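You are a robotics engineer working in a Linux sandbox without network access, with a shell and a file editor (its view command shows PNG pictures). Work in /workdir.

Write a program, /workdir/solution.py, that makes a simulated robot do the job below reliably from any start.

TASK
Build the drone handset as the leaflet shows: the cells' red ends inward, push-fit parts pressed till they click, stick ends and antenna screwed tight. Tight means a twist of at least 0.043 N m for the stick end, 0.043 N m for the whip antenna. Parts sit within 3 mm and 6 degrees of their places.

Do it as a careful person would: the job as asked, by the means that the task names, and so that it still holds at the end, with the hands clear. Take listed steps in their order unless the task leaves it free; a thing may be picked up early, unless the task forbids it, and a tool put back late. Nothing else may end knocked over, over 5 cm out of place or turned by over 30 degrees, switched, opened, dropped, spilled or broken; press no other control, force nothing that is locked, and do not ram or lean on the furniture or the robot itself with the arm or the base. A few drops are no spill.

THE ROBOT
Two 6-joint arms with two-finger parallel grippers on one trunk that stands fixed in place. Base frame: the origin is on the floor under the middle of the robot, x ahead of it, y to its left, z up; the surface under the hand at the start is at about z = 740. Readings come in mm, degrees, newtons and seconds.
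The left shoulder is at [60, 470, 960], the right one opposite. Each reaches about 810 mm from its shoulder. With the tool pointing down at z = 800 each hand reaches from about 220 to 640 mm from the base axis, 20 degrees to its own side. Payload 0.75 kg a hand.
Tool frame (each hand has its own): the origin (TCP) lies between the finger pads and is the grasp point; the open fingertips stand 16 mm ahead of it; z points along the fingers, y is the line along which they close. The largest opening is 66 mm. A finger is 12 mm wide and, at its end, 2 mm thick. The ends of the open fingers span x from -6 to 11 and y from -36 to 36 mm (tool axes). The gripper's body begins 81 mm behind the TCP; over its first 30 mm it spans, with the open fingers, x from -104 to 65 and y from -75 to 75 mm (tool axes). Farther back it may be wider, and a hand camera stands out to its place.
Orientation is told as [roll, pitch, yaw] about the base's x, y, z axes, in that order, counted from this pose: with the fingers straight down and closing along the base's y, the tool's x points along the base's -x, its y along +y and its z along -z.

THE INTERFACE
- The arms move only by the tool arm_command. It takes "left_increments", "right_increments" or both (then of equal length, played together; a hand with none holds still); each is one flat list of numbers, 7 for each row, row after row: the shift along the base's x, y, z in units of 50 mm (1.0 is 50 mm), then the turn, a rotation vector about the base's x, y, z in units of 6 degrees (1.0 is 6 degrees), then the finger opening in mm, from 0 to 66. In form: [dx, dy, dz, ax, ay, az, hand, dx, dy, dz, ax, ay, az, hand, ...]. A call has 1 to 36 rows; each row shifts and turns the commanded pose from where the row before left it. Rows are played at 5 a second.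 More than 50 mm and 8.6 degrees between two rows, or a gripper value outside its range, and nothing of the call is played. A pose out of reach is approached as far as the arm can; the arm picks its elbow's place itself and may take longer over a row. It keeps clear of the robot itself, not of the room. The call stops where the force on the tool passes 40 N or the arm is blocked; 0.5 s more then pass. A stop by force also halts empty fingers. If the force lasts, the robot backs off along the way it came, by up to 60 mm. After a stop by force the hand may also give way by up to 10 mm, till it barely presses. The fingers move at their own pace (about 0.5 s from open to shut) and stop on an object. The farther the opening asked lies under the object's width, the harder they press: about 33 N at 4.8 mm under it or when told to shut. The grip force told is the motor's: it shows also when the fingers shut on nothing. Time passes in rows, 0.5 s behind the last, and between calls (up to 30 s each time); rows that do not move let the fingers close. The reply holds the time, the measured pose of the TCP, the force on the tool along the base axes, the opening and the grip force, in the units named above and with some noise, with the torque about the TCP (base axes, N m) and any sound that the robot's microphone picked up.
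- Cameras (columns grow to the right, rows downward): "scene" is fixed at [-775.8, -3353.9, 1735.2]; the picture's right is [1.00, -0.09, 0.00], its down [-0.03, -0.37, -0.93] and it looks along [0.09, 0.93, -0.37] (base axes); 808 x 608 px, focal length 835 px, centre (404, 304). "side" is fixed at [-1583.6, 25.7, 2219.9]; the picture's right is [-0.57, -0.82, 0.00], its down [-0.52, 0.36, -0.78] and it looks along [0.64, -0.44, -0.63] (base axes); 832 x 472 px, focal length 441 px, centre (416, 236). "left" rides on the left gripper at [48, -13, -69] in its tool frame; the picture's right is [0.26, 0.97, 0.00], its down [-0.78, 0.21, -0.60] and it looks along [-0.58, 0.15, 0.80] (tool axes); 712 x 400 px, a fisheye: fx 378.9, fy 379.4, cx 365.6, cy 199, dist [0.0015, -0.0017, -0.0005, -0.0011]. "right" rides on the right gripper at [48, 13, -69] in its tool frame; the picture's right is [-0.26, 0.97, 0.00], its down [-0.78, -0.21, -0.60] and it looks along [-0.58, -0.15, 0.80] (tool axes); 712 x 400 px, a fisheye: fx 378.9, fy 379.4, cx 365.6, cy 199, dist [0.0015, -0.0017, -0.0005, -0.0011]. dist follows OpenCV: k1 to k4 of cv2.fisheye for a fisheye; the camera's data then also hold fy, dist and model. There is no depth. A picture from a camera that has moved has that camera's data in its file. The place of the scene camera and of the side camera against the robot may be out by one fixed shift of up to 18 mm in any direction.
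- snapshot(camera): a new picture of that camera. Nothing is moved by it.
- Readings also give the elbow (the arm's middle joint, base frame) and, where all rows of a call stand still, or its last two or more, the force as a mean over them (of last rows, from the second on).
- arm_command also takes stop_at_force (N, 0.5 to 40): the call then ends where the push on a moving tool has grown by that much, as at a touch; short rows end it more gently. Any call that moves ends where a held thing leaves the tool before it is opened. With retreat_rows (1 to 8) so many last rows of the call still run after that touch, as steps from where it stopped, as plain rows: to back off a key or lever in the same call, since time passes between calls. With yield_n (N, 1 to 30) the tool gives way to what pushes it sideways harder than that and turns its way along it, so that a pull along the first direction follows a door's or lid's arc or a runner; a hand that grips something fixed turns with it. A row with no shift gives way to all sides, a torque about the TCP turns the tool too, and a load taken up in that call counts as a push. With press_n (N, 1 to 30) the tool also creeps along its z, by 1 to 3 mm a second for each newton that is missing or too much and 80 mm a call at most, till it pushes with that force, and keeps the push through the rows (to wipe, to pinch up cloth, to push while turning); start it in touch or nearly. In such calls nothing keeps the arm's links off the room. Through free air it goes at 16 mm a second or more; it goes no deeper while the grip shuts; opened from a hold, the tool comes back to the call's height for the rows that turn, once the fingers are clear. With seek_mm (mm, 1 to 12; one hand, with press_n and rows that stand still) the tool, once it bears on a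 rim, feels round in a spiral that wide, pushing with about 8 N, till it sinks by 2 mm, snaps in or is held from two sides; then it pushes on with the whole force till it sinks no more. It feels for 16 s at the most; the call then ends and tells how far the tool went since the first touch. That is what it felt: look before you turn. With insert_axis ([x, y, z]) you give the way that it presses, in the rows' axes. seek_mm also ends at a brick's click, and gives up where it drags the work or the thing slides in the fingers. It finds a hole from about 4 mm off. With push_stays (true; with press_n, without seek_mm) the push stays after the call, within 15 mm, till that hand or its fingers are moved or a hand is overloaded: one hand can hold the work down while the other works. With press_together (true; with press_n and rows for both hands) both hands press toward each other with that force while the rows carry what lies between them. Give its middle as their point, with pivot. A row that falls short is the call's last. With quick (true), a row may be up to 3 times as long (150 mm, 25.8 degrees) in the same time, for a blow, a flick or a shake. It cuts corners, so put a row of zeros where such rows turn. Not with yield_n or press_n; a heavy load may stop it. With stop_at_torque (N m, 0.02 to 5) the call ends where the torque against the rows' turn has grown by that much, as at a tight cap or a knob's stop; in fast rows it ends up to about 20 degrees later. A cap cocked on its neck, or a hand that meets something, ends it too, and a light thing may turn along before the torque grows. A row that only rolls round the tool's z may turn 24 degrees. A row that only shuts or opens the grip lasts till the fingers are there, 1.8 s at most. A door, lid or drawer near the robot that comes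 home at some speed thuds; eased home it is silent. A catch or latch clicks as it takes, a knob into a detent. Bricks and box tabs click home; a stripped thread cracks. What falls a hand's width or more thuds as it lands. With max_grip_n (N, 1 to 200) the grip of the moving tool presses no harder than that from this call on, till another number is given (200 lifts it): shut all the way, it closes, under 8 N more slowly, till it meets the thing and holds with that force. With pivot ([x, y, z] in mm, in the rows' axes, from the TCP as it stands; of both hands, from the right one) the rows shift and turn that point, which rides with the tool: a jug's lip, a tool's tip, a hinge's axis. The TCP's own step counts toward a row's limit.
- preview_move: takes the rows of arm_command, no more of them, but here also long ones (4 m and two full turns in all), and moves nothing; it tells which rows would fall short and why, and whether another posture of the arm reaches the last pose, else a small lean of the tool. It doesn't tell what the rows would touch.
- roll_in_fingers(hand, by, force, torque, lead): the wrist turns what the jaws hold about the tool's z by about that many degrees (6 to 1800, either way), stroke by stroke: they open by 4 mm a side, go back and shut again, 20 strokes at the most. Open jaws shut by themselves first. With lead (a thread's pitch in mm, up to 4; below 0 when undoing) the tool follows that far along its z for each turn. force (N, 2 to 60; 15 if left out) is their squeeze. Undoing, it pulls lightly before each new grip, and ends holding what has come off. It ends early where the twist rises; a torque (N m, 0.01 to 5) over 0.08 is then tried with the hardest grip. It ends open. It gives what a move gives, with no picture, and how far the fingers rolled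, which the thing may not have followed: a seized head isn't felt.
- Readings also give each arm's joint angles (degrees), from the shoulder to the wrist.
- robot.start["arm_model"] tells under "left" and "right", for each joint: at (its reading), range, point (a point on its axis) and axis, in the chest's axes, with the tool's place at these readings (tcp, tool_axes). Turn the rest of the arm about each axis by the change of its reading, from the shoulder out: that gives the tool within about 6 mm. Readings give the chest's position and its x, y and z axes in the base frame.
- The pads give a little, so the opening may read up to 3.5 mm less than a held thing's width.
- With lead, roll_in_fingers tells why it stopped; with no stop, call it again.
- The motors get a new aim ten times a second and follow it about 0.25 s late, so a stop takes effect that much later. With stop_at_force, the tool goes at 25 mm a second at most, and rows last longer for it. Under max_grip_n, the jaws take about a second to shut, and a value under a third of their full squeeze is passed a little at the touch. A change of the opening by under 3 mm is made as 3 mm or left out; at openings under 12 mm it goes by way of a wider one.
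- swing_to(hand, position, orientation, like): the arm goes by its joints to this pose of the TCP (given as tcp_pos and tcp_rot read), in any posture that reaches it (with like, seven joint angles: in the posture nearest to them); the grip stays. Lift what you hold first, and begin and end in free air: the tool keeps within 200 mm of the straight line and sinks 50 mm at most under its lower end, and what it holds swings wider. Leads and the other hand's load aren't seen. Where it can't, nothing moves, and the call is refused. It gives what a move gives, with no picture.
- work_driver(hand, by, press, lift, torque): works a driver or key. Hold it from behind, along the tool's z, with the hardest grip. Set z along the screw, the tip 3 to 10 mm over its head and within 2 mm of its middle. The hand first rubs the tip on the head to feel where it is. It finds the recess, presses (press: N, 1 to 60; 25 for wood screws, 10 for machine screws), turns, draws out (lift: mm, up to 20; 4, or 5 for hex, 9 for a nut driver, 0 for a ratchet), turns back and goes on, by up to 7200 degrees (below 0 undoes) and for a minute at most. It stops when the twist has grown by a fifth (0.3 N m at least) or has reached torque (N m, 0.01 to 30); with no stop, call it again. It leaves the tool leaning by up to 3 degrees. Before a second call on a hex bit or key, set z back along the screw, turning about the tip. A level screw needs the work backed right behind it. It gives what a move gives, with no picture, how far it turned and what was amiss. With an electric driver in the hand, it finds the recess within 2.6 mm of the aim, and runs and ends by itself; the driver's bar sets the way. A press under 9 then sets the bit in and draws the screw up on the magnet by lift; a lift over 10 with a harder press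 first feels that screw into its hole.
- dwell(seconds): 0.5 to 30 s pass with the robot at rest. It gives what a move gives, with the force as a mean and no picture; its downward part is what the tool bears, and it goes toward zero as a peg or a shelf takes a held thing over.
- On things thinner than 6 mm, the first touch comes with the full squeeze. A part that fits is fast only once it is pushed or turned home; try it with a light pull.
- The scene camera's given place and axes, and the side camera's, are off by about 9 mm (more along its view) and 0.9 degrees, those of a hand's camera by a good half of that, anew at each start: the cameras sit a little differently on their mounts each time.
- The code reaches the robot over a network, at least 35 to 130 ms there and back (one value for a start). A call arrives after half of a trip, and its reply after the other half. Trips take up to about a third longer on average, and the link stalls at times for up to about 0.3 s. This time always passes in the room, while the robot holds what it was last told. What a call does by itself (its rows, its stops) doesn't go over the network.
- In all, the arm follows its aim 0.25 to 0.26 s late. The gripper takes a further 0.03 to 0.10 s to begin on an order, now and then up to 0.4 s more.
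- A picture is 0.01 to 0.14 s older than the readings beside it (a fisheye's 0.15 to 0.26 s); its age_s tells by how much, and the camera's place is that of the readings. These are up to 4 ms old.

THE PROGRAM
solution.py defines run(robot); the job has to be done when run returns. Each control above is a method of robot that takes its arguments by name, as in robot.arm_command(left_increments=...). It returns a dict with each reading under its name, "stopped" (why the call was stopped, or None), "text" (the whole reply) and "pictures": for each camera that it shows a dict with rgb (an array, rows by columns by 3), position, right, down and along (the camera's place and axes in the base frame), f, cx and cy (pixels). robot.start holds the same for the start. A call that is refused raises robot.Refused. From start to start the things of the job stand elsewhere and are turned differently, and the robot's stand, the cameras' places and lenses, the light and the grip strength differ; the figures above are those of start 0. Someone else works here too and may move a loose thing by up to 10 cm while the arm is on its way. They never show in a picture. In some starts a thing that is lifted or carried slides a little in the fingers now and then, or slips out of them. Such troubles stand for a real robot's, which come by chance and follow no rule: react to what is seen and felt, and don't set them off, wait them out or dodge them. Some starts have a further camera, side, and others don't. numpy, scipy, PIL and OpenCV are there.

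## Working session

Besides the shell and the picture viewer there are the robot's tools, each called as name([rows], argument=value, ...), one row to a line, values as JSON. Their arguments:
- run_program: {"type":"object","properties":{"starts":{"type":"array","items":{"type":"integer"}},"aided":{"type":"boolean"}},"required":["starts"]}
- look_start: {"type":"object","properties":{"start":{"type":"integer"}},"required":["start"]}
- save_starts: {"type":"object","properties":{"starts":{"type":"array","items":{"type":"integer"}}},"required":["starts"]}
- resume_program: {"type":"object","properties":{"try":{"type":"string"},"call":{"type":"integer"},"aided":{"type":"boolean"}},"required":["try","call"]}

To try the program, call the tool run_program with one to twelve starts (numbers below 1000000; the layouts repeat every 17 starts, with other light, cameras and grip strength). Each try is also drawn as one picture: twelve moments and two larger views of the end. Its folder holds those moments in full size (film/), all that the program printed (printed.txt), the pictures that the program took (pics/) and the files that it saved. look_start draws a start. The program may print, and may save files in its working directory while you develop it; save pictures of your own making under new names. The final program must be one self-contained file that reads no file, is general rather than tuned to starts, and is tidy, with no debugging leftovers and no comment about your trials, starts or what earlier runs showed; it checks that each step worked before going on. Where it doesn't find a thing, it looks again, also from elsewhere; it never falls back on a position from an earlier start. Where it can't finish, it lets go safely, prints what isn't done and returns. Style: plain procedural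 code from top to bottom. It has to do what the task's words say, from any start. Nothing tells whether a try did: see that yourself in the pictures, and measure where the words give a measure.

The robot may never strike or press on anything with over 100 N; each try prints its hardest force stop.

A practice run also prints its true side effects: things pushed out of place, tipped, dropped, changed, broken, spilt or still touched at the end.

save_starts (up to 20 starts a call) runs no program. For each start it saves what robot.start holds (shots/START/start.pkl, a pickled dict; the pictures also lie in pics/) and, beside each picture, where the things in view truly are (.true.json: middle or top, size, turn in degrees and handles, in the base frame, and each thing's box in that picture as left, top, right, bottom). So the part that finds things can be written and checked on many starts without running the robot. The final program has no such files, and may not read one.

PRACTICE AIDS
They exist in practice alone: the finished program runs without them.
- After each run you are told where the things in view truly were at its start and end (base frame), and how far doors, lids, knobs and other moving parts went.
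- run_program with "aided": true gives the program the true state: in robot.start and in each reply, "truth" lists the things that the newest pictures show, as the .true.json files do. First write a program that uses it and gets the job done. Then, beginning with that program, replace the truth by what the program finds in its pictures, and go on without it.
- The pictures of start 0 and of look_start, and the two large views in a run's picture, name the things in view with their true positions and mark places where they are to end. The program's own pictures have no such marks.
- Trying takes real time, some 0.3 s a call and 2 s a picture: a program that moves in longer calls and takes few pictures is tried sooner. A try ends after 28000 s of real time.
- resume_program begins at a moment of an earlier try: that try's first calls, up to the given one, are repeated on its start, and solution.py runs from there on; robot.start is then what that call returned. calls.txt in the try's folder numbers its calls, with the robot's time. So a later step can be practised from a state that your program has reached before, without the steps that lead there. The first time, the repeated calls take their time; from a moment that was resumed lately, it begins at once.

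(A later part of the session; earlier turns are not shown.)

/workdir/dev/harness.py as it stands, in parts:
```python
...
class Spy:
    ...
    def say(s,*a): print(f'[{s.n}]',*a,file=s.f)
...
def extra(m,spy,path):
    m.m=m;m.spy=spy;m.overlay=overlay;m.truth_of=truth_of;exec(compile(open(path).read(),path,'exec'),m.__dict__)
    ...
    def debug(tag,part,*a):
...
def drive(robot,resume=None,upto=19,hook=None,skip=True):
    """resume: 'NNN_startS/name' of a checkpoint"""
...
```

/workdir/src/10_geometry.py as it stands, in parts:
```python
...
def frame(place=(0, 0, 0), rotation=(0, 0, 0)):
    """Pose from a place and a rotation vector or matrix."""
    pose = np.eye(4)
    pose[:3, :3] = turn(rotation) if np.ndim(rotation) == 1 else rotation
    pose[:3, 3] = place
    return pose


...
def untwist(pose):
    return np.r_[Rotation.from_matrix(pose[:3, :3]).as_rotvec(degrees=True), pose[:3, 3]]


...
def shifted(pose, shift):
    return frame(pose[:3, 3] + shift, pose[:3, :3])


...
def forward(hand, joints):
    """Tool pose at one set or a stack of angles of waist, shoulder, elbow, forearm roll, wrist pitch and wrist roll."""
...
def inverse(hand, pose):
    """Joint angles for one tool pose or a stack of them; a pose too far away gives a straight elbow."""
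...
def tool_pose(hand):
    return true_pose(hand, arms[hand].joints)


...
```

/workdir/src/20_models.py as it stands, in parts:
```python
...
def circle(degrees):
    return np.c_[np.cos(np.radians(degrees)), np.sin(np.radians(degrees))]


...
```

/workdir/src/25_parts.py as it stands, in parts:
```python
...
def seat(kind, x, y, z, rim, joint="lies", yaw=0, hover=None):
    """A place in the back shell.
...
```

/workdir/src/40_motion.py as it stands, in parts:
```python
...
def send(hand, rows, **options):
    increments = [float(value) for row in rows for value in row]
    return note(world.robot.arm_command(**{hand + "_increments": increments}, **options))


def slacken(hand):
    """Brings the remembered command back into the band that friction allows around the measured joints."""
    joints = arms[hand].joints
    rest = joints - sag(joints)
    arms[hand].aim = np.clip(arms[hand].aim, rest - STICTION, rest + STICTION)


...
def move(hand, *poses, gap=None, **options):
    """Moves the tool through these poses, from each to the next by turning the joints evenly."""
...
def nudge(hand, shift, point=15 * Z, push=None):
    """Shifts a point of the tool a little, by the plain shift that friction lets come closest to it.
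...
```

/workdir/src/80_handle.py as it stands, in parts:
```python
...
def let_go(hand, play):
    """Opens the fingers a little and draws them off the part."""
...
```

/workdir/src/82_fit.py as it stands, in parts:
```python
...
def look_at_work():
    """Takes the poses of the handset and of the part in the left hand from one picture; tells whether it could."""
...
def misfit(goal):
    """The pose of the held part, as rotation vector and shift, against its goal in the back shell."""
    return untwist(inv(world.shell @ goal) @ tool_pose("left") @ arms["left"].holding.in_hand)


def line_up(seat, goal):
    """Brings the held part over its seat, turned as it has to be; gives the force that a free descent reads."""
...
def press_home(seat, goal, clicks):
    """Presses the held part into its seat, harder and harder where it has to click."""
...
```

View /tmp/p.png

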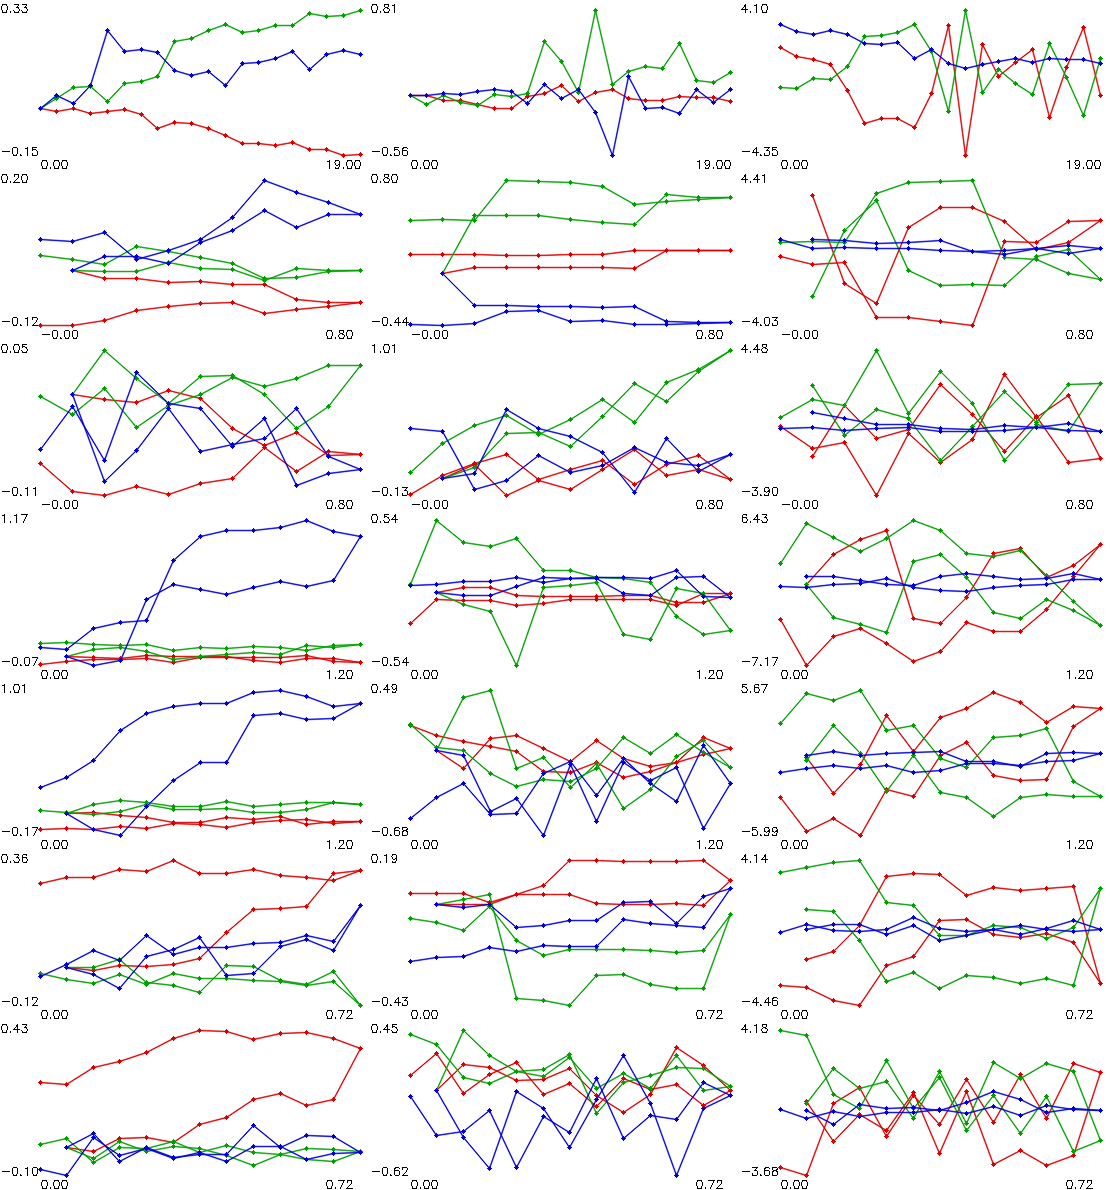

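```bash
cd /workdir && for r in 026_start7 027_start2 027_start7 028_start7; do echo == $r; grep -E "# (SEAT|pressed|home|done|touch)|snap" runs/$r/trace.txt | sed -E -e "s/ arm_ [lr] [0-9]+ .* t [0-9.]+ / >> /" -e 's/  */ /g' -e 's/\[ /[/g' | cut -c1-110 | head -48; done
```

```text
== 026_start7
[150] # SEAT 1 display real 0
== 027_start2
[126] # SEAT 0 main board real 333
[143] # pressed 6 False [1.4 0.1 -0.5 -0.4 0.2 -0.2]
[144] # pressed [0.1 -0.1 -0.7 -0.1 -0.3 0.3]
[146] # SEAT 1 display real 376
[178] # pressed 6 False [0.3 -0.4 0.5 0.6 0.8 0.2]
[179] # pressed 12 False [0.4 -0.4 0.5 0.7 1.2 0.1]
[180] >> heard: snap
[180] # pressed 20 False [0.4 -0.4 0.5 0.6 1.4 -1.1]
[181] # pressed 28 False [0.5 -0.4 0.4 0.6 1.6 -1.3]
[182] # pressed [0.4 -0.4 0.2 0.3 1. -0.6]
[184] # SEAT 2 radio module real 457
[216] # pressed 6 False [-0.2 -0.1 0.3 -0.1 -1.8 -0.5]
[217] # pressed 12 False [-0.2 0. 0.4 -0.2 -2.1 -0.7]
[218] >> heard: snap
[218] # pressed 20 False [-0.2 0. 0.3 -0. -2.3 -3.1]
[219] # pressed 28 False [-0.5 0.1 0.2 -0.2 -3.5 -5.7]
[220] # pressed [-4. 0.4 0.1 0.1 -3.7 -4.5]
[222] # SEAT 3 fan real 535
[261] # pressed 6 False [0.1 0.1 0.2 0.9 -0.2 0.3]
[262] # pressed 12 False [0.1 0.3 0.2 1.8 -0.4 -0. ]
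[263] >> heard: snap
[263] # pressed 20 False [0.1 0.4 0.2 1.7 -0.2 -1. ]
[264] # pressed 28 False [0.1 0.3 0.2 2.1 -0.7 -1.7]
[265] # pressed [-0.3 -1.8 -0.1 1.2 -0.2 -0.6]
[267] # SEAT 4 cell real 614
[286] # pressed 6 False [-0.3 0. -0.1 -1. -0.3 -0.8]
[287] # pressed 12 False [-0.3 0.1 -0.3 -1.2 -0.5 -1. ]
[288] # pressed 20 False [-0.4 0.1 -0.3 -1.4 -0.8 -1.2]
[289] # pressed 28 False [-0.5 0.3 -0.2 -2.5 -1.1 -7.1]
[290] # pressed [-0.4 0.5 -0.6 -0.9 -1. -6.8]
[292] # SEAT 5 cell real 661
[417] # SEAT 6 speaker real 884
[545] # SEAT 7 switch real 1141
[667] # SEAT 8 switch real 1429
[804] # SEAT 9 switch real 1748
[866] # SEAT 10 switch real 1879
[914] # SEAT 11 gimbal real 1982
[1052] # SEAT 12 gimbal real 2276
[1194] # SEAT 13 front shell real 2585
[1345] # SEAT 14 knob real 2970
[1481] # SEAT 15 knob real 3246
[1500] # pressed 6 False [0. -0.3 4.3 1.2 -0.3 -2.1]
[1501] >> heard: snap
[1501] # pressed 12 False [0. -0.3 4.3 1. -0.2 -3.2]
[1502] # pressed 20 False [-0.3 -0.7 4.4 3.1 -1. -3.2]
[1503] # pressed 28 False [-1. -1.5 4.6 7. -2.9 -8.1]
[1504] # pressed [-1. -3.8 4.7 4.5 -2.3 -6.1]
[1506] # SEAT 16 stick end real 3293
== 027_start7
[140] # SEAT 0 main board real 355
[158] # pressed 6 False [0.7 -0. 0.1 -0.2 -0.2 0.1]
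[159] # pressed [0.2 -0.1 0.1 0.1 -0.3 0.3]
[161] # SEAT 1 display real 396
[204] # pressed 6 False [-2.2 0. 0.1 0.2 0.4 0.8]
[205] # pressed 12 False [-2.4 0.3 0.1 -0.4 -0.4 0.4]
[206] >> heard: snap
[206] # pressed 20 False [-2.4 0.3 0.1 0. -0.4 -0.5]
[207] # pressed 28 False [-2.5 0.4 0.1 -0.2 -0.8 -0.9]
[208] # pressed [-1.6 0.4 -0. -0.5 -0.6 -0.1]
[210] # SEAT 2 radio module real 499
[252] # pressed 6 False [1.9 0.2 0.7 0.7 1. 0.1]
[253] # pressed 12 False [1.9 0.2 0.7 0.7 1.2 -0.1]
[254] >> heard: snap / stops so far: 1, the hardest at 40 N
[254] # pressed 20 False [1.9 0.2 0.6 0.5 1.3 -1.5]
[255] # pressed 28 False [2.1 0.1 0.6 0.7 2. -2.8]
[256] # pressed [2.6 -0.7 0.1 0.1 1.7 -1.8]
[258] # SEAT 3 fan real 577
[278] # pressed 6 False [-0.9 0.9 0.1 -1.5 1. 0.6]
[279] # pressed 12 False [-0.8 0.8 -0. -1.6 1.1 0.4]
[280] >> heard: snap / stops so far: 1, the hardest at 40 N
[280] # pressed 20 False [-0.8 0.8 -0. -1.9 0.8 -1. ]
[281] # pressed 28 False [-0.8 0.9 0.1 -2.3 0.9 -1.4]
[282] # pressed [-0. 1.9 -0.3 -0.9 0.1 -0.3]
[284] # SEAT 4 cell real 625
[306] # pressed 6 False [-0.5 1.2 0.1 -0.1 -0.3 -2.7]
[307] # pressed 12 False [-0.6 1.3 0.1 -0.4 -0.6 -2.9]
[308] # pressed 20 False [-0.8 1.5 0. -1.3 -1.3 -3.4]
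[309] # pressed 28 False [-0.9 1.9 0.1 -2.6 -1.9 -10.7]
[310] # pressed [-0.8 1.7 -0. -3.9 -1.3 -10. ]
[312] # SEAT 5 cell real 675
[377] # pressed 6 False [1.4 -2.2 -0.3 -0.2 0. -2.8]
[378] # pressed 12 False [1.5 -2.4 -0.3 0.1 0.5 -2.9]
[379] # pressed 20 False [1.7 -2.5 -0.3 0.8 1.1 -3.7]
[380] # pressed 28 False [1.8 -2.7 -0.2 1.8 2.1 -11.2]
[381] # pressed [1.7 -2.6 -0.1 3.8 1.8 -10.4]
[383] # SEAT 6 speaker real 805
[463] # SEAT 7 switch real 927
[539] # SEAT 8 switch real 1161
[631] # SEAT 9 switch real 1425
[695] # SEAT 10 switch real 1559
[826] # SEAT 11 gimbal real 1825
[966] # SEAT 12 gimbal real 2121
[985] # pressed 6 False [-1.7 -1.7 0. 0.3 0.5 0. ]
[986] # pressed 12 False [-1.8 -1.8 0. 0.7 -0. -0.5]
[987] # pressed 20 False [-1.9 -1.8 0.1 0.9 -0.5 -0.9]
[988] # pressed 28 False [-2.1 -2. 0.3 2. -0.7 -2.7]
[989] # pressed [-1. -0.6 0.8 1.5 -2.6 -1.3]
== 028_start7grep: runs/028_start7/trace.txt: No such file or directory
```

```bash
cd /workdir && cat > dev/enter1.py <<'E'
def stir(shift, radius, force, phase=0):
    arm = arms["left"]
    along, lever = tool_pose("left")[:3, 2], WRIST + arm.holding.in_hand[2, 3]
    way = np.c_[circle(phase + np.arange(10) * 45), np.zeros(10)] * radius * np.array([0.5, 1, 1, 1, 1, 1, 1, 1, 0.5, 0])[:, None]
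    steps = np.diff(np.vstack([np.zeros(3), shift + way[:10 if radius else 5]]), axis=0)
    rows = [[*step * WRIST / lever / 50, *np.degrees(np.cross(along, step)) / lever / 6, arm.opening] for step in steps]
    send("left", rows, press_n=force, insert_axis=[0.0, 0.0, -1.0])
    arm.aim = inverse("left", frame(shift * WRIST / lever) @ forward("left", arm.aim) @ frame(rotation=tool_pose("left")[:3, :3].T @ np.degrees(np.cross(along, shift)) / lever))
    slacken("left")
def toward(goal, bias): return (world.shell @ goal)[:3, :3] @ ((bias - misfit(goal)[3:]) * [1, 1, 0])
def insert(seat, plan):
    arm = arms["left"]; part = arm.holding; goal = plan.goal; rng = np.random.default_rng(3)
    for trial in range(10):
        force = (1, 2)[trial % 2]; bias = np.r_[circle(rng.uniform(0, 360))[0], 0] * (0 if trial < 4 else 1.2)
        if trial == 0: line_up(seat, goal)
        else:
            move("left", world.shell @ goal @ frame((seat.hover + 4) * Z) @ inv(part.in_hand), speed=8); before = world.shell; look_at_work()
            spy.say('# E drift', untwist(inv(before) @ world.shell)[[2, 3, 4]].round(1))
        k = 0
        for k in range(6):
            error = misfit(goal); gap = error[5] - seat.rim
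            if gap < 3.2 and norm(error[3:5] - bias[:2]) < 1.5: break
            nudge("left", toward(goal, bias) - np.clip(gap - 2, -2, 4) * Z, part.in_hand[:3, 3])
        out = []
        for n, radius in enumerate((0, 1.5, 1.5, 2.5, 2.5, 3.5, 3.5, 2.5, 1.5)):
            stir(toward(goal, bias), radius, force, 100 * n)
            error = misfit(goal); gap = error[5] - seat.rim; out.append(f'({error[3]:.1f} {error[4]:.1f} z{gap:.1f} F{arm.force[2]:.0f})')
            if gap < -min(2.2, 0.5 * seat.rim): break
        spy.say('# E', part.kind, 'force', force, 'bias', bias[:2].round(1), 'nudges', k, 'calls', n + 1, ' '.join(out))
        move("left", shifted(tool_pose("left"), (3 - gap) * Z), speed=8, pause=0)
    line_up(seat, goal)
    for n, radius in enumerate((0, 1.5, 1.5, 2.5, 2.5, 3.5, 3.5, 2.5, 1.5)):
        stir(toward(goal, 0 * Z), radius, 2, 100 * n)
        if misfit(goal)[5] - seat.rim < -min(2.2, 0.5 * seat.rim): break
    clicks = world.clicks
    press_home(seat, goal, clicks); debug("home", None, world.clicks - clicks, misfit(goal))
    let_go("left", plan.release); part.seat = goal
E
cat > solution.py <<'E'
import sys;sys.path.insert(0,'/workdir/dev')
from harness import *
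def hook(m,spy): spy.cap=1300;extra(m,spy,'/workdir/dev/enter1.py')
def run(robot): drive(robot,'025_start7/shell',[0,6,11],hook)
E
```

```text
(no output)
```

resume_program(try="025_start7", call=126, aided=true)

```text
start 7: the program ran to its end; ended at 789 s after 355 calls; force stops 0; side effects: none; picture: runs/032_start7/film.png
truly, at the start (base frame, mm): main board middle [394.0, 436.0, 746.0], turned -144.0 degrees; round speaker middle [273.0, -37.0, 745.0], turned 30.0 degrees; round cell middle [320.0, 149.0, 749.0], turned -119.0 degrees; stick gimbal middle [317.0, 53.0, 763.0], turned -159.0 degrees; round cell middle [403.0, -203.0, 749.0], turned -37.0 degrees; stick gimbal middle [346.0, 259.0, 763.0], turned 135.0 degrees; radio module middle [325.0, -197.0, 747.0], turned 167.0 degrees; cooling fan middle [363.0, -24.0, 744.0], turned -95.0 degrees; display middle [435.0, -285.0, 750.0], turned 35.0 degrees; stick end middle [655.0, 151.0, 746.0], turned -162.0 degrees; trim knob middle [745.0, -260.0, 747.0], turned 111.0 degrees; stick end middle [622.0, -61.0, 746.0], turned 104.0 degrees; trim knob middle [324.0, -46.0, 747.0], turned 142.0 degrees; toggle switch middle [316.0, -290.0, 747.0], turned -22.0 degrees; toggle switch middle [551.0, -131.0, 749.0], turned 137.0 degrees; toggle switch middle [543.0, -161.0, 749.0], turned -180.0 degrees
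truly, at the end (base frame, mm): main board middle [376.0, 189.0, 752.0], turned -92.0 degrees; round speaker middle [320.0, 191.0, 751.0], turned -73.0 degrees; round cell middle [285.0, 153.0, 749.0], turned -97.0 degrees; stick gimbal middle [311.0, 50.0, 763.0], turned -149.0 degrees; round cell middle [403.0, -203.0, 749.0], turned -37.0 degrees; stick gimbal middle [370.0, 134.0, 769.0], turned 179.0 degrees; radio module middle [325.0, -197.0, 747.0], turned 167.0 degrees; cooling fan middle [363.0, -24.0, 744.0], turned -95.0 degrees; display middle [435.0, -285.0, 750.0], turned 35.0 degrees; stick end middle [655.0, 151.0, 746.0], turned -162.0 degrees; trim knob middle [324.0, -46.0, 747.0], turned 142.0 degrees; toggle switch middle [316.0, -290.0, 747.0], turned -22.0 degrees; toggle switch middle [551.0, -131.0, 749.0], turned 137.0 degrees; toggle switch middle [543.0, -161.0, 749.0], turned -180.0 degrees; toggle switch middle [652.0, -235.0, 747.0], turned 153.0 degrees; handset front shell middle [567.0, 347.0, 755.0], turned -101.0 degrees
Trying again: the gimbal is not where it was
{'arm_command': 886, 'snapshot': 71} calls 481 sim 788.8 real 1029 fitted 3
```

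```bash
cd /workdir && grep -E "# (E|SEAT|pressed|home|TROU|END|SKIP)|snap" runs/032*/trace.txt | sed -E -e 's/  */ /g' -e 's/\[ /[/g' | cut -c1-260
```

```text
[126] # SEAT 0 main board real 0
[144] # E main board force 1 bias [0. 0.] nudges 4 calls 2 (0.7 0.7 z0.5 F4) (0.4 2.2 z-4.1 F4)
[147] # E drift [0.5 -0.4 0.2]
[153] # E main board force 2 bias [0. 0.] nudges 2 calls 4 (1.4 0.8 z0.3 F3) (0.5 1.0 z-0.1 F4) (0.2 0.7 z-0.1 F7) (-0.9 -0.3 z-5.5 F3)
[156] # E drift [-0.9 -4.5 -4.1]
[161] # E main board force 1 bias [0. -0.] nudges 0 calls 5 (0.5 1.2 z1.9 F-2) (2.0 2.6 z2.6 F1) (2.1 0.8 z0.4 F5) (0.6 0.2 z-1.7 F4) (2.4 1.9 z-7.2 F4)
[164] # E drift [-0.2 -1.6 -4.6]
[168] # E main board force 2 bias [-0. -0.] nudges 0 calls 4 (0.4 0.8 z0.6 F-1) (3.1 3.2 z-0.4 F6) (-0.9 -0.2 z-1.6 F4) (-1.4 0.1 z-7.4 F6)
[171] # E drift [0.1 -6.9 -6.7]
[178] # E main board force 1 bias [1. 0.7] nudges 5 calls 1 (1.3 0.6 z-3.8 F4)
[181] # E drift [-0.4 1.3 0.5]
[184] # E main board force 2 bias [-1.1 0.5] nudges 2 calls 1 (-0.8 -0.1 z-5.3 F3)
[187] # E drift [0.3 -3.5 -3.3]
[195] # E main board force 1 bias [-1.2 0.2] nudges 3 calls 5 (-1.0 1.1 z0.0 F2) (-0.4 1.2 z-0.3 F4) (-1.4 -0.0 z-0.4 F4) (-0.9 0.4 z-0.7 F5) (-1.5 0.7 z-4.9 F3)
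[198] # E drift [-1.1 -6. -4.1]
[204] # E main board force 2 bias [0.6 1. ] nudges 2 calls 4 (1.9 3.2 z0.2 F6) (1.0 4.5 z0.2 F5) (-0.2 2.4 z0.8 F7) (0.7 -0.3 z-2.4 F6)
[207] # E drift [1.1 -2.6 -2.1]
[212] # E main board force 1 bias [-0.1 -1.2] nudges 3 calls 2 (0.5 -1.3 z0.1 F5) (-1.5 0.3 z-4.7 F2)
[215] # E drift [-1. -2.2 -0.8]
[226] # E main board force 2 bias [0.9 0.8] nudges 4 calls 7 (1.7 2.3 z0.0 F8) (0.3 3.2 z-0.2 F4) (-0.4 2.1 z0.3 F6) (1.0 0.0 z-1.3 F7) (1.0 0.2 z-1.4 F3) (0.8 -0.1 z-1.7 F2) (2.0 0.6 z-3.0 F5)
[235] # pressed 6 0 [0. -0.1 0.3 0.3 -0.7 -0.2]
[236] # home 0 [-0.1 -0.1 0.3 0.3 -0.9 -0.1]
[238] # SEAT 6 speaker real 340
[259] # E speaker force 1 bias [0. 0.] nudges 4 calls 6 (0.8 -0.3 z0.1 F4) (1.9 2.5 z-0.1 F4) (0.4 -0.0 z0.0 F5) (1.8 -0.1 z0.1 F4) (-1.3 0.9 z-0.7 F1) (-0.6 -1.0 z-3.9 F6)
[262] # E drift [0.3 0.3 -1. ]
[272] # E speaker force 2 bias [0. 0.] nudges 3 calls 7 (0.5 0.6 z-0.3 F6) (-0.5 1.8 z-0.1 F8) (-0.4 2.2 z-0.4 F7) (-0.1 -0.2 z-0.5 F7) (-0.6 -1.4 z-0.6 F1) (0.3 -0.5 z-0.9 F3) (0.8 1.2 z-3.5 F4)
[275] # E drift [0.2 2.1 -0.6]
[284] # E speaker force 1 bias [0. -0.] nudges 3 calls 6 (-0.0 -0.3 z-0.4 F6) (-0.9 0.6 z-0.4 F2) (0.3 1.5 z-0.4 F6) (-0.1 1.8 z-0.7 F5) (-1.1 1.4 z-1.4 F3) (-0.0 -0.6 z-3.1 F5)
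[287] # E drift [0.7 1.1 -1. ]
[293] # E speaker force 2 bias [-0. -0.] nudges 2 calls 4 (-0.9 -0.4 z-0.6 F7) (-0.7 -0.2 z-0.6 F4) (2.4 2.2 z-0.7 F9) (1.9 -1.2 z-4.0 F8)
[296] # E drift [-0.1 0.5 -3.1]
[306] # E speaker force 1 bias [1. 0.7] nudges 2 calls 8 (1.9 0.4 z-0.2 F6) (-0.9 1.2 z-0.2 F2) (-0.4 1.2 z-0.2 F5) (0.7 -0.2 z-0.5 F8) (0.9 0.1 z-0.5 F2) (1.1 0.3 z-0.6 F2) (1.6 0.4 z-1.2 F3) (1.1 0.5 z-3.9 F5)
[309] # E drift [0.1 1.1 -0.9]
[313] # E speaker force 2 bias [-1.1 0.5] nudges 3 calls 1 (-1.8 0.5 z-3.7 F8)
[316] # E drift [-0.1 -0.1 -0.2]
[321] # E speaker force 1 bias [-1.2 0.2] nudges 2 calls 3 (-1.3 -1.1 z-0.4 F7) (-1.9 -0.7 z-1.0 F2) (-0.3 0.6 z-3.6 F7)
[324] # E drift [0. -0. -1.2]
[337] # E speaker force 2 bias [0.6 1. ] nudges 4 calls 9 (1.0 1.6 z-0.2 F9) (0.4 2.8 z-0.1 F4) (0.4 2.2 z-0.2 F8) (0.8 2.0 z-0.5 F3) (1.0 3.2 z-0.6 F5) (0.9 -1.9 z-0.5 F3) (1.5 -0.1 z-0.7 F6) (1.5 0.2 z-0.8 F6) (1.4 0.4 z-0.6 F5)
[340] # E drift [0.1 0.8 0.6]
[346] # E speaker force 1 bias [-0.1 -1.2] nudges 2 calls 4 (-1.1 -2.0 z0.2 F5) (1.1 -1.0 z-0.1 F4) (0.9 -1.4 z-0.1 F4) (-0.2 -2.2 z-2.8 F4)
[349] # E drift [-0.4 -0.9 -3.5]
[360] # E speaker force 2 bias [0.9 0.8] nudges 2 calls 9 (2.0 2.3 z0.7 F2) (2.3 0.6 z-0.6 F5) (1.8 0.2 z-0.6 F6) (1.5 1.5 z-0.7 F7) (1.2 1.4 z-0.6 F4) (-1.1 -0.6 z-0.7 F2) (2.0 -1.4 z-1.0 F8) (1.2 3.0 z-0.8 F3) (-0.2 1.0 z-4.2 F6)
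[369] # pressed 6 0 [-0. -0.5 0.2 0.8 1.2 0.1]
[370] # pressed 13 0 [0.1 -0.5 0.3 1. 1.4 -0.3]
[371] # pressed 19 0 [0.1 -0.6 0.3 1.1 1.3 -0.5]
[372] # pressed 23 0 [0.1 -0.6 0.3 1.2 1.5 -0.6]
[373] # home 0 [-0.4 -0.4 0.4 0.5 0.1 0.3]
[375] # SEAT 11 gimbal real 790
[377] # TROUBLE the gimbal is not where it was
[398] # E gimbal force 1 bias [0. 0.] nudges 1 calls 2 (-0.0 0.7 z-1.1 F4) (1.0 0.3 z-3.0 F2)
[401] # E drift [-0.2 -1. -1.7]
[404] # E gimbal force 2 bias [0. 0.] nudges 1 calls 2 (-2.4 -1.4 z2.6 F-0) (0.9 -0.2 z-4.7 F3)
[407] # E drift [-0.2 -3.8 -3. ]
[412] # E gimbal force 1 bias [0. -0.] nudges 1 calls 4 (-0.6 -0.6 z2.9 F-3) (-3.1 -3.3 z2.8 F0) (-1.1 0.7 z-0.5 F4) (-1.9 0.5 z-4.8 F3)
[415] # E drift [-0.7 -2.9 -4.3]
[426] # E gimbal force 2 bias [-0. -0.] nudges 2 calls 9 (-0.2 -0.6 z-1.1 F3) (-1.9 -1.7 z-1.6 F3) (-2.0 -1.3 z-1.5 F5) (-1.9 -1.3 z-1.6 F7) (-1.4 -1.0 z-1.5 F5) (-0.5 0.4 z-1.3 F5) (0.9 1.3 z-1.0 F6) (0.2 0.6 z-1.4 F6) (0.3 0.6 z-1.4 F5)
[429] # E drift [-0.4 -1.5 -4.9]
[431] # E gimbal force 1 bias [1. 0.7] nudges 0 calls 2 (0.7 0.8 z-2.1 F-2) (0.6 -0.9 z-3.4 F1)
[434] # E drift [0.2 -3.6 -1.8]
[440] # E gimbal force 2 bias [-1.1 0.5] nudges 3 calls 3 (-2.1 -0.7 z-0.0 F7) (-1.1 -1.3 z-0.0 F5) (0.3 0.4 z-3.5 F3)
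[443] # E drift [-0.3 -0.6 -0.9]
[446] # E gimbal force 1 bias [-1.2 0.2] nudges 2 calls 1 (0.2 0.1 z-3.4 F2)
[449] # E drift [0.1 0.8 -0.1]
[454] # E gimbal force 2 bias [0.6 1. ] nudges 4 calls 1 (0.7 0.0 z-5.6 F3)
[457] # E drift [-0.3 -0.7 -0.9]
[462] # E gimbal force 1 bias [-0.1 -1.2] nudges 3 calls 2 (-0.5 -1.3 z-1.0 F4) (-0.9 -2.4 z-4.1 F3)
[465] # E drift [0.1 -1.3 -0.8]
[469] # E gimbal force 2 bias [0.9 0.8] nudges 3 calls 1 (0.7 0.0 z-4.2 F3)
[477] # pressed 6 0 [0.2 0.3 0.6 -0.1 -0.1 -0.7]
[478] # pressed 6 0 [0.2 0.3 0.6 -0.1 -0.2 -0.6]
[479] # home 0 [0.3 0.3 0.6 -0.1 -0. -0.4]
```

```bash
cd /workdir && cat > dev/enter2.py <<'E'
def peck(shift, rise, radius, phase=0):
    arm = arms["left"]
    along, lever = tool_pose("left")[:3, 2], WRIST + arm.holding.in_hand[2, 3]
    way = np.c_[circle(phase + np.arange(8) * 60), np.zeros(8)] * radius * np.array([0, 0, 1, 1, 1, 1, 0.5, 0])[:, None]
    steps = np.diff(np.vstack([np.zeros(3), shift + way]), axis=0)
    rows = [[*step * WRIST / lever / 50, *np.degrees(np.cross(along, step)) / lever / 6, arm.opening] for step in steps]
    rows[0][2] += rise / 50
    send("left", rows, press_n=2, insert_axis=[0.0, 0.0, -1.0])
    arm.aim = inverse("left", frame(shift * WRIST / lever) @ forward("left", arm.aim) @ frame(rotation=tool_pose("left")[:3, :3].T @ np.degrees(np.cross(along, shift)) / lever))
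    slacken("left")
def toward(goal, bias): return (world.shell @ goal)[:3, :3] @ ((bias - misfit(goal)[3:]) * [1, 1, 0])
def insert(seat, plan):
    arm = arms["left"]; part = arm.holding; goal = plan.goal; rng = np.random.default_rng(3)
    for trial in range(9):
        rise, radius = ((14, 0), (14, 1.2), (20, 0))[trial % 3]
        if trial == 0: line_up(seat, goal)
        else:
            move("left", world.shell @ goal @ frame((seat.hover + 4) * Z) @ inv(part.in_hand), speed=8); look_at_work()
        k = 0
        for k in range(6):
            error = misfit(goal); gap = error[5] - seat.rim
            if gap < 3.2 and norm(error[3:5]) < 1.5: break
            nudge("left", toward(goal, 0 * Z) - np.clip(gap - 2, -2, 4) * Z, part.in_hand[:3, 3])
        out = []
        for n in range(10):
            peck(0.6 * toward(goal, 0 * Z), rise * (n > 0), radius, 100 * n)
            error = misfit(goal); gap = error[5] - seat.rim; out.append(f'({error[3]:.1f} {error[4]:.1f} z{gap:.1f} F{arm.force[2]:.0f})')
            if gap < -min(2.2, 0.5 * seat.rim): break
        before = world.shell; look_at_work()
        spy.say('# E', part.kind, rise, radius, 'calls', n + 1, 'drift', untwist(inv(before) @ world.shell)[[2, 3, 4]].round(1), 'seen', misfit(goal)[3:5].round(1), ' '.join(out))
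        if trial < 8: move("left", shifted(tool_pose("left"), (3 - gap) * Z), speed=8, pause=0)
    clicks = world.clicks
    press_home(seat, goal, clicks); debug("home", None, world.clicks - clicks, misfit(goal))
    let_go("left", plan.release); part.seat = goal
E
cat > solution.py <<'E'
import sys;sys.path.insert(0,'/workdir/dev')
from harness import *
def hook(m,spy): spy.cap=1300;extra(m,spy,'/workdir/dev/enter2.py')
def run(robot): drive(robot,'025_start7/shell',[6,11],hook)
E
```

```text
(no output)
```

resume_program(try="025_start7", call=126, aided=false)

```text
start 7: the program ran to its end; ended at 710 s after 304 calls; force stops 0; side effects: none; picture: runs/033_start7/film.png
truly, at the start (base frame, mm): main board middle [394.0, 436.0, 746.0], turned -144.0 degrees; round speaker middle [273.0, -37.0, 745.0], turned 30.0 degrees; round cell middle [320.0, 149.0, 749.0], turned -119.0 degrees; stick gimbal middle [317.0, 53.0, 763.0], turned -159.0 degrees; round cell middle [403.0, -203.0, 749.0], turned -37.0 degrees; stick gimbal middle [346.0, 259.0, 763.0], turned 135.0 degrees; radio module middle [325.0, -197.0, 747.0], turned 167.0 degrees; cooling fan middle [363.0, -24.0, 744.0], turned -95.0 degrees; display middle [435.0, -285.0, 750.0], turned 35.0 degrees; stick end middle [655.0, 151.0, 746.0], turned -162.0 degrees; trim knob middle [745.0, -260.0, 747.0], turned 111.0 degrees; stick end middle [622.0, -61.0, 746.0], turned 104.0 degrees; trim knob middle [324.0, -46.0, 747.0], turned 142.0 degrees; toggle switch middle [316.0, -290.0, 747.0], turned -22.0 degrees; toggle switch middle [551.0, -131.0, 749.0], turned 137.0 degrees; toggle switch middle [543.0, -161.0, 749.0], turned -180.0 degrees
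truly, at the end (base frame, mm): main board middle [394.0, 436.0, 746.0], turned -144.0 degrees; round speaker middle [357.0, 156.0, 751.0], turned -59.0 degrees; round cell middle [317.0, 150.0, 749.0], turned -112.0 degrees; stick gimbal middle [314.0, 52.0, 763.0], turned -157.0 degrees; round cell middle [403.0, -203.0, 749.0], turned -37.0 degrees; stick gimbal middle [408.0, 99.0, 769.0], turned 178.0 degrees; radio module middle [325.0, -197.0, 747.0], turned 167.0 degrees; cooling fan middle [363.0, -24.0, 744.0], turned -95.0 degrees; display middle [435.0, -285.0, 750.0], turned 35.0 degrees; stick end middle [655.0, 151.0, 746.0], turned -162.0 degrees; trim knob middle [324.0, -46.0, 747.0], turned 142.0 degrees; toggle switch middle [316.0, -290.0, 747.0], turned -22.0 degrees; toggle switch middle [551.0, -131.0, 749.0], turned 137.0 degrees; toggle switch middle [543.0, -161.0, 749.0], turned -180.0 degrees; toggle switch middle [652.0, -235.0, 747.0], turned 153.0 degrees; handset front shell middle [567.0, 347.0, 755.0], turned -101.0 degrees
{'arm_command': 550, 'snapshot': 60} calls 430 sim 709.6 real 653 fitted 2
```

```bash
cd /workdir && grep -E "# (E|SEAT|pressed|home|TROU|END|SKIP)|snap" runs/033*/trace.txt | sed -E -e 's/  */ /g' -e 's/\[ /[/g' | cut -c1-290
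```

```text
[126] # SEAT 6 speaker real 0
[154] # E speaker 14 0 calls 10 drift [-0. 0.1 0.1] seen [1. 0.2] (0.5 1.0 z0.3 F4) (-0.6 0.3 z0.8 F0) (-0.8 0.2 z4.8 F0) (0.2 -0.5 z7.9 F0) (0.2 0.2 z11.6 F0) (0.1 0.5 z15.3 F-0) (0.1 0.4 z18.7 F0) (-0.1 0.4 z21.9 F0) (-0.1 0.7 z25.9 F0) (-0.4 0.1 z28.9 F0)
[171] # E speaker 14 1.2 calls 10 drift [-0.4 -0.5 -1.7] seen [0.5 1. ] (0.3 -0.4 z0.1 F5) (-1.8 -0.9 z2.2 F1) (-1.4 -1.8 z4.2 F0) (-0.6 -1.6 z7.6 F-1) (0.1 -0.4 z11.1 F0) (-2.1 -0.7 z15.2 F0) (-0.0 -0.8 z17.0 F0) (0.8 0.1 z20.2 F0) (0.7 0.6 z25.4 F0) (-2.0 -0.9 z28.9 F2)
[188] # E speaker 20 0 calls 10 drift [-0.4 0.4 -1.7] seen [2.1 2.7] (1.2 0.1 z-0.3 F8) (-0.8 -1.7 z3.1 F1) (-1.6 -2.6 z10.8 F1) (-1.9 -1.6 z19.6 F-1) (-0.1 -0.2 z28.9 F-0) (-0.1 0.2 z38.0 F1) (0.2 0.3 z47.5 F1) (0.1 0.5 z56.4 F0) (0.8 1.0 z65.8 F1) (0.2 0.9 z74.6 F2)
[207] # E speaker 14 0 calls 10 drift [-0.3 0.1 -1.2] seen [0.6 0.8] (0.4 -0.3 z-0.5 F5) (1.7 -0.5 z0.5 F0) (1.5 0.7 z4.8 F0) (0.3 -0.3 z8.8 F0) (-0.0 -1.0 z11.3 F1) (-0.2 -0.4 z14.2 F0) (-0.2 -0.4 z18.4 F-0) (0.7 0.8 z22.0 F0) (1.2 1.4 z26.7 F1) (-1.1 -0.8 z28.5 F-1)
[224] # E speaker 14 1.2 calls 10 drift [-1. -1. -3.] seen [3.6 4. ] (-0.0 0.8 z-1.9 F5) (-3.3 -1.3 z-1.5 F1) (-2.5 -1.6 z0.7 F1) (-0.2 -1.6 z3.4 F1) (0.5 1.0 z8.5 F2) (-1.2 0.3 z11.8 F2) (-0.8 -1.0 z14.6 F1) (0.1 -1.0 z16.7 F0) (-0.9 0.2 z21.0 F0) (-0.2 0.9 z24.4 F0)
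[241] # E speaker 20 0 calls 10 drift [-1. -0.4 -2.7] seen [3.1 3.4] (-0.0 -0.5 z0.2 F5) (-2.5 -2.8 z6.3 F1) (-2.1 -1.5 z15.2 F-1) (-0.0 -0.2 z25.5 F1) (-0.6 -0.7 z33.6 F0) (0.1 -0.1 z42.6 F-2) (-0.4 -0.6 z52.0 F-0) (0.2 0.2 z61.1 F0) (0.9 1.2 z70.8 F1) (-0.0 0.5 z79.7 F0)
[261] # E speaker 14 0 calls 10 drift [0.9 2.6 -2.4] seen [-1.2 3. ] (-1.0 0.3 z-0.5 F5) (2.0 -2.2 z0.1 F3) (3.6 -2.3 z2.1 F0) (2.1 -0.2 z7.2 F-1) (0.3 -1.2 z11.0 F-1) (-0.4 -1.1 z14.3 F0) (0.4 0.3 z17.9 F-1) (0.5 0.3 z24.0 F-0) (0.9 0.3 z27.4 F-0) (0.6 0.5 z31.2 F-2)
[278] # E speaker 14 1.2 calls 10 drift [-0.2 0.3 -1. ] seen [0.1 1. ] (0.9 0.6 z0.4 F8) (-0.3 0.8 z0.8 F2) (-1.6 -2.4 z3.5 F-0) (0.9 -0.5 z5.1 F-1) (-0.8 0.2 z10.1 F-1) (-2.2 -0.2 z14.9 F1) (0.7 -0.0 z19.1 F-1) (0.0 -0.4 z23.8 F1) (0.7 0.3 z26.1 F-1) (-1.7 -0.3 z31.6 F1)
[295] # E speaker 20 0 calls 10 drift [-0.5 0. -0.9] seen [1.9 1.4] (-0.3 -0.5 z0.7 F7) (-2.1 -1.6 z3.3 F-0) (-1.2 -0.6 z12.9 F-1) (-2.9 -1.4 z21.9 F-0) (-0.7 0.6 z31.6 F-1) (-1.7 0.0 z41.6 F-0) (1.7 0.9 z51.0 F-1) (-0.1 0.1 z61.8 F-0) (-0.0 0.7 z71.0 F-2) (-0.1 0.3 z80.8 F0)
[296] # pressed 6 0 [1.4 -2.2 -0. 4. 3.7 72.9]
[297] # pressed 6 0 [1.3 -2.2 -0.2 3.8 3.1 54.7]
[298] # pressed 6 0 [1.2 -2.2 -0.4 3.7 2.6 36.4]
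[299] # pressed 13 0 [1.4 -2.1 -0.5 2.9 3.4 13. ]
[300] # pressed 13 0 [1.4 -2.1 -0.4 2.8 3.8 6.2]
[301] # pressed 13 0 [1.4 -2. -0.4 2.6 3.7 5.6]
[302] # pressed 19 0 [1.4 -2. -0.4 2.6 3.7 5.2]
[303] # pressed 23 0 [1.4 -2. -0.4 2.8 3.6 3.9]
[304] # home 0 [1.3 -1.9 -0.4 2.5 2.9 4.9]
[306] # SEAT 11 gimbal real 360
[321] # E gimbal 14 0 calls 1 drift [-0.2 0.3 -0.3] seen [0. -0.5] (0.2 0.4 z-6.7 F3)
[338] # E gimbal 14 1.2 calls 10 drift [-0.1 -0.1 -0. ] seen [0.9 0.6] (-0.3 -1.6 z-1.5 F7) (1.2 -2.0 z-0.9 F4) (-1.1 -1.4 z-0.6 F2) (-0.5 -0.3 z-0.4 F1) (-1.4 -1.3 z-0.2 F0) (0.6 -0.6 z0.1 F-0) (1.8 1.9 z0.6 F1) (-1.0 -0.0 z0.6 F1) (0.6 -0.7 z3.4 F1) (1.1 0.9 z3.8 F2)
[354] # E gimbal 20 0 calls 10 drift [-0.1 0.8 0.6] seen [0. -0.1] (-2.4 -2.5 z-0.6 F3) (0.5 1.2 z1.0 F1) (0.5 1.1 z5.8 F-0) (1.1 1.6 z12.9 F-1) (-1.5 -1.5 z20.5 F0) (0.5 0.1 z26.0 F-0) (-0.0 0.2 z32.7 F-0) (0.1 0.3 z38.8 F-0) (-0.3 -0.3 z45.8 F-0) (-0.6 -0.3 z51.8 F0)
[362] # E gimbal 14 0 calls 1 drift [-0.1 0.3 -0.2] seen [0.5 -0.6] (0.6 0.0 z-7.3 F7)
[377] # E gimbal 14 1.2 calls 10 drift [-0. 0. -0.3] seen [-0.9 -1.3] (-1.8 -0.6 z-1.0 F2) (0.3 0.6 z-0.5 F0) (0.6 0.9 z-0.3 F0) (-2.4 -0.6 z0.2 F-0) (-0.5 -0.2 z1.2 F-1) (1.6 0.2 z2.3 F0) (0.7 1.2 z2.7 F1) (-1.2 -0.4 z3.9 F-1) (-0.4 -0.7 z4.9 F0) (-0.6 -1.0 z6.4 F0)
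[392] # E gimbal 20 0 calls 10 drift [-0.1 0.4 0.7] seen [0.4 -0.4] (-3.2 -2.7 z1.3 F2) (-0.6 0.0 z5.9 F0) (0.4 0.4 z11.8 F-0) (1.5 1.2 z17.7 F-0) (0.5 0.1 z24.1 F-1) (0.2 -0.4 z30.7 F-0) (0.0 -1.3 z37.4 F0) (0.3 -1.0 z44.2 F-1) (0.1 -0.8 z51.0 F-0) (0.2 -0.5 z57.4 F0)
[400] # E gimbal 14 0 calls 1 drift [0. 0.1 -0. ] seen [-0.1 -0.4] (0.1 -0.1 z-6.3 F3)
[416] # E gimbal 14 1.2 calls 10 drift [-0. 0.1 -0.1] seen [0.4 0.6] (-3.1 -2.4 z-0.4 F2) (-0.2 -0.3 z-0.3 F1) (0.9 1.2 z-0.2 F0) (-1.4 0.0 z-0.2 F1) (0.9 0.9 z2.2 F0) (-0.1 -1.0 z2.2 F-0) (0.9 0.5 z4.1 F-0) (-0.4 0.4 z4.7 F-1) (0.1 0.1 z6.0 F-0) (1.0 1.1 z6.5 F-1)
[425] # E gimbal 20 0 calls 1 drift [0. 0.3 -0. ] seen [-0.4 -1.1] (-0.1 -1.0 z-2.6 F6)
[426] # pressed 6 0 [-0.5 0.9 -0.3 0. -1. -0. ]
[427] # pressed 6 0 [-0.5 0.9 -0.2 -0.1 -1.1 -0. ]
[428] # home 0 [-0.5 0.9 -0.2 -0.1 -1. 0.2]
```

```bash
cd /workdir && ls runs/033*/dbg | head -12 | tr '\n' ' '; ls runs/032*/dbg | tr '\n' ' '; W=170 ./tr 033 136 147 | grep -v CHECK
```

```text
0128_close.jpg 0135_hand.jpg 0137_work.jpg 0139_work.jpg 0154_work.jpg 0157_work.jpg 0171_work.jpg 0174_work.jpg 0188_work.jpg 0191_work.jpg 0207_work.jpg 0210_work.jpg 0128_close.jpg 0134_hand.jpg 0136_work.jpg 0138_work.jpg 0147_work.jpg 0156_work.jpg 0164_work.jpg 0171_work.jpg 0181_work.jpg 0187_work.jpg 0198_work.jpg 0207_work.jpg 0215_work.jpg 0229_work.jpg 0232_work.jpg 0240_close.jpg 0245_hand.jpg 0247_work.jpg 0249_work.jpg 0262_work.jpg 0275_work.jpg 0287_work.jpg 0296_work.jpg 0309_work.jpg 0316_work.jpg 0324_work.jpg 0340_work.jpg 0349_work.jpg 0363_work.jpg 0365_work.jpg 0377_close.jpg 0385_close.jpg 0391_hand.jpg 0393_work.jpg 0395_work.jpg 0401_work.jpg 0407_work.jpg 0415_work.jpg 0429_work.jpg 0434_work.jpg 0443_work.jpg 0449_work.jpg 0457_work.jpg 0465_work.jpg 0472_work.jpg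 0474_work.jpg [136] l 17 [377.0,145.6,809.1] [1.7,-4.8,-89.2] F [0.93,-2.35,2.58] g 24.3 30.2 t 220.2 
[137] # handset 5 0.41 920.99 [-0.1 0.1 0. 0.1 0.3 -0.4]
[137] # work speaker 0.39 [-0.1 -0.1 -0. 0.6 -0.4 0.1] TRUE 
[138] l 7 [376.8,146.4,773.6] [1.2,-4.2,-89.3] F [-0.92,0.29,2.79] g 24.3 29.9 t 222.8 
[139] # handset 5 0.4 1033.61 [ 0.1 0. 0. -0.4 -0.3 0.2]
[139] # work speaker 0.55 [-0.1 -0.1 -0. 0.1 -0.2 -0.1] TRUE 
[139] # hover [-0.1 0.2 0.1 -1.2 -0.8 -1.4]
[140] l 2 [376.1,144.8,770.7] [1.3,-4.4,-89.5] F [1.0,0.5,3.5] g 24.3 30.1 t 224.5 
[141] l 2 [376.0,145.0,770.4] [1.0,-4.1,-89.6] F [-7.1,6.1,3.0] g 24.3 30.2 t 225.4 
[142] l 2 [376.1,145.2,770.2] [0.7,-3.8,-89.6] F [-7.8,5.9,2.6] g 24.3 30.1 t 226.4 
[143] l 2 [377.3,144.1,770.6] [0.6,-3.8,-89.6] F [-7.2,6.3,1.6] g 24.3 29.7 t 227.4 
[144] l 8 {'press_n': 2,'insert_axis': [0.0,0.0,-1.0]} [378.7,143.0,770.2] [0.8,-3.9,-89.6] F [-7.43,6.38,5.79] g 24.3 29.8 t 229.5 
[145] l 8 {'press_n': 2,'insert_axis': [0.0,0.0,-1.0]} [378.0,144.0,770.6] [0.5,-3.6,-89.6] F [-0.94,0.04,-2.73] g 24.3 29.9 t 231.7 
[146] l 8 {'press_n': 2,'insert_axis': [0.0,0.0,-1.0]} [377.9,144.1,774.6] [0.4,-3.6,-89.6] F [-1.2,0.87,-2.51] g 24.3 30.0 t 233.8 
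[147] l 8 {'press_n': 2,'insert_axis': [0.0,0.0,-1.0]} [377.4,143.1,777.8] [0.1,-3.9,-89.7] F [-1.89,0.86,-2.54] g 24.3 30.5 t 236.0 
```

```bash
cd /workdir && C=440x400 ./mont 033 3 1.0 135 137 139 032:249 032:363 032:365
```

```text
(no output)
```

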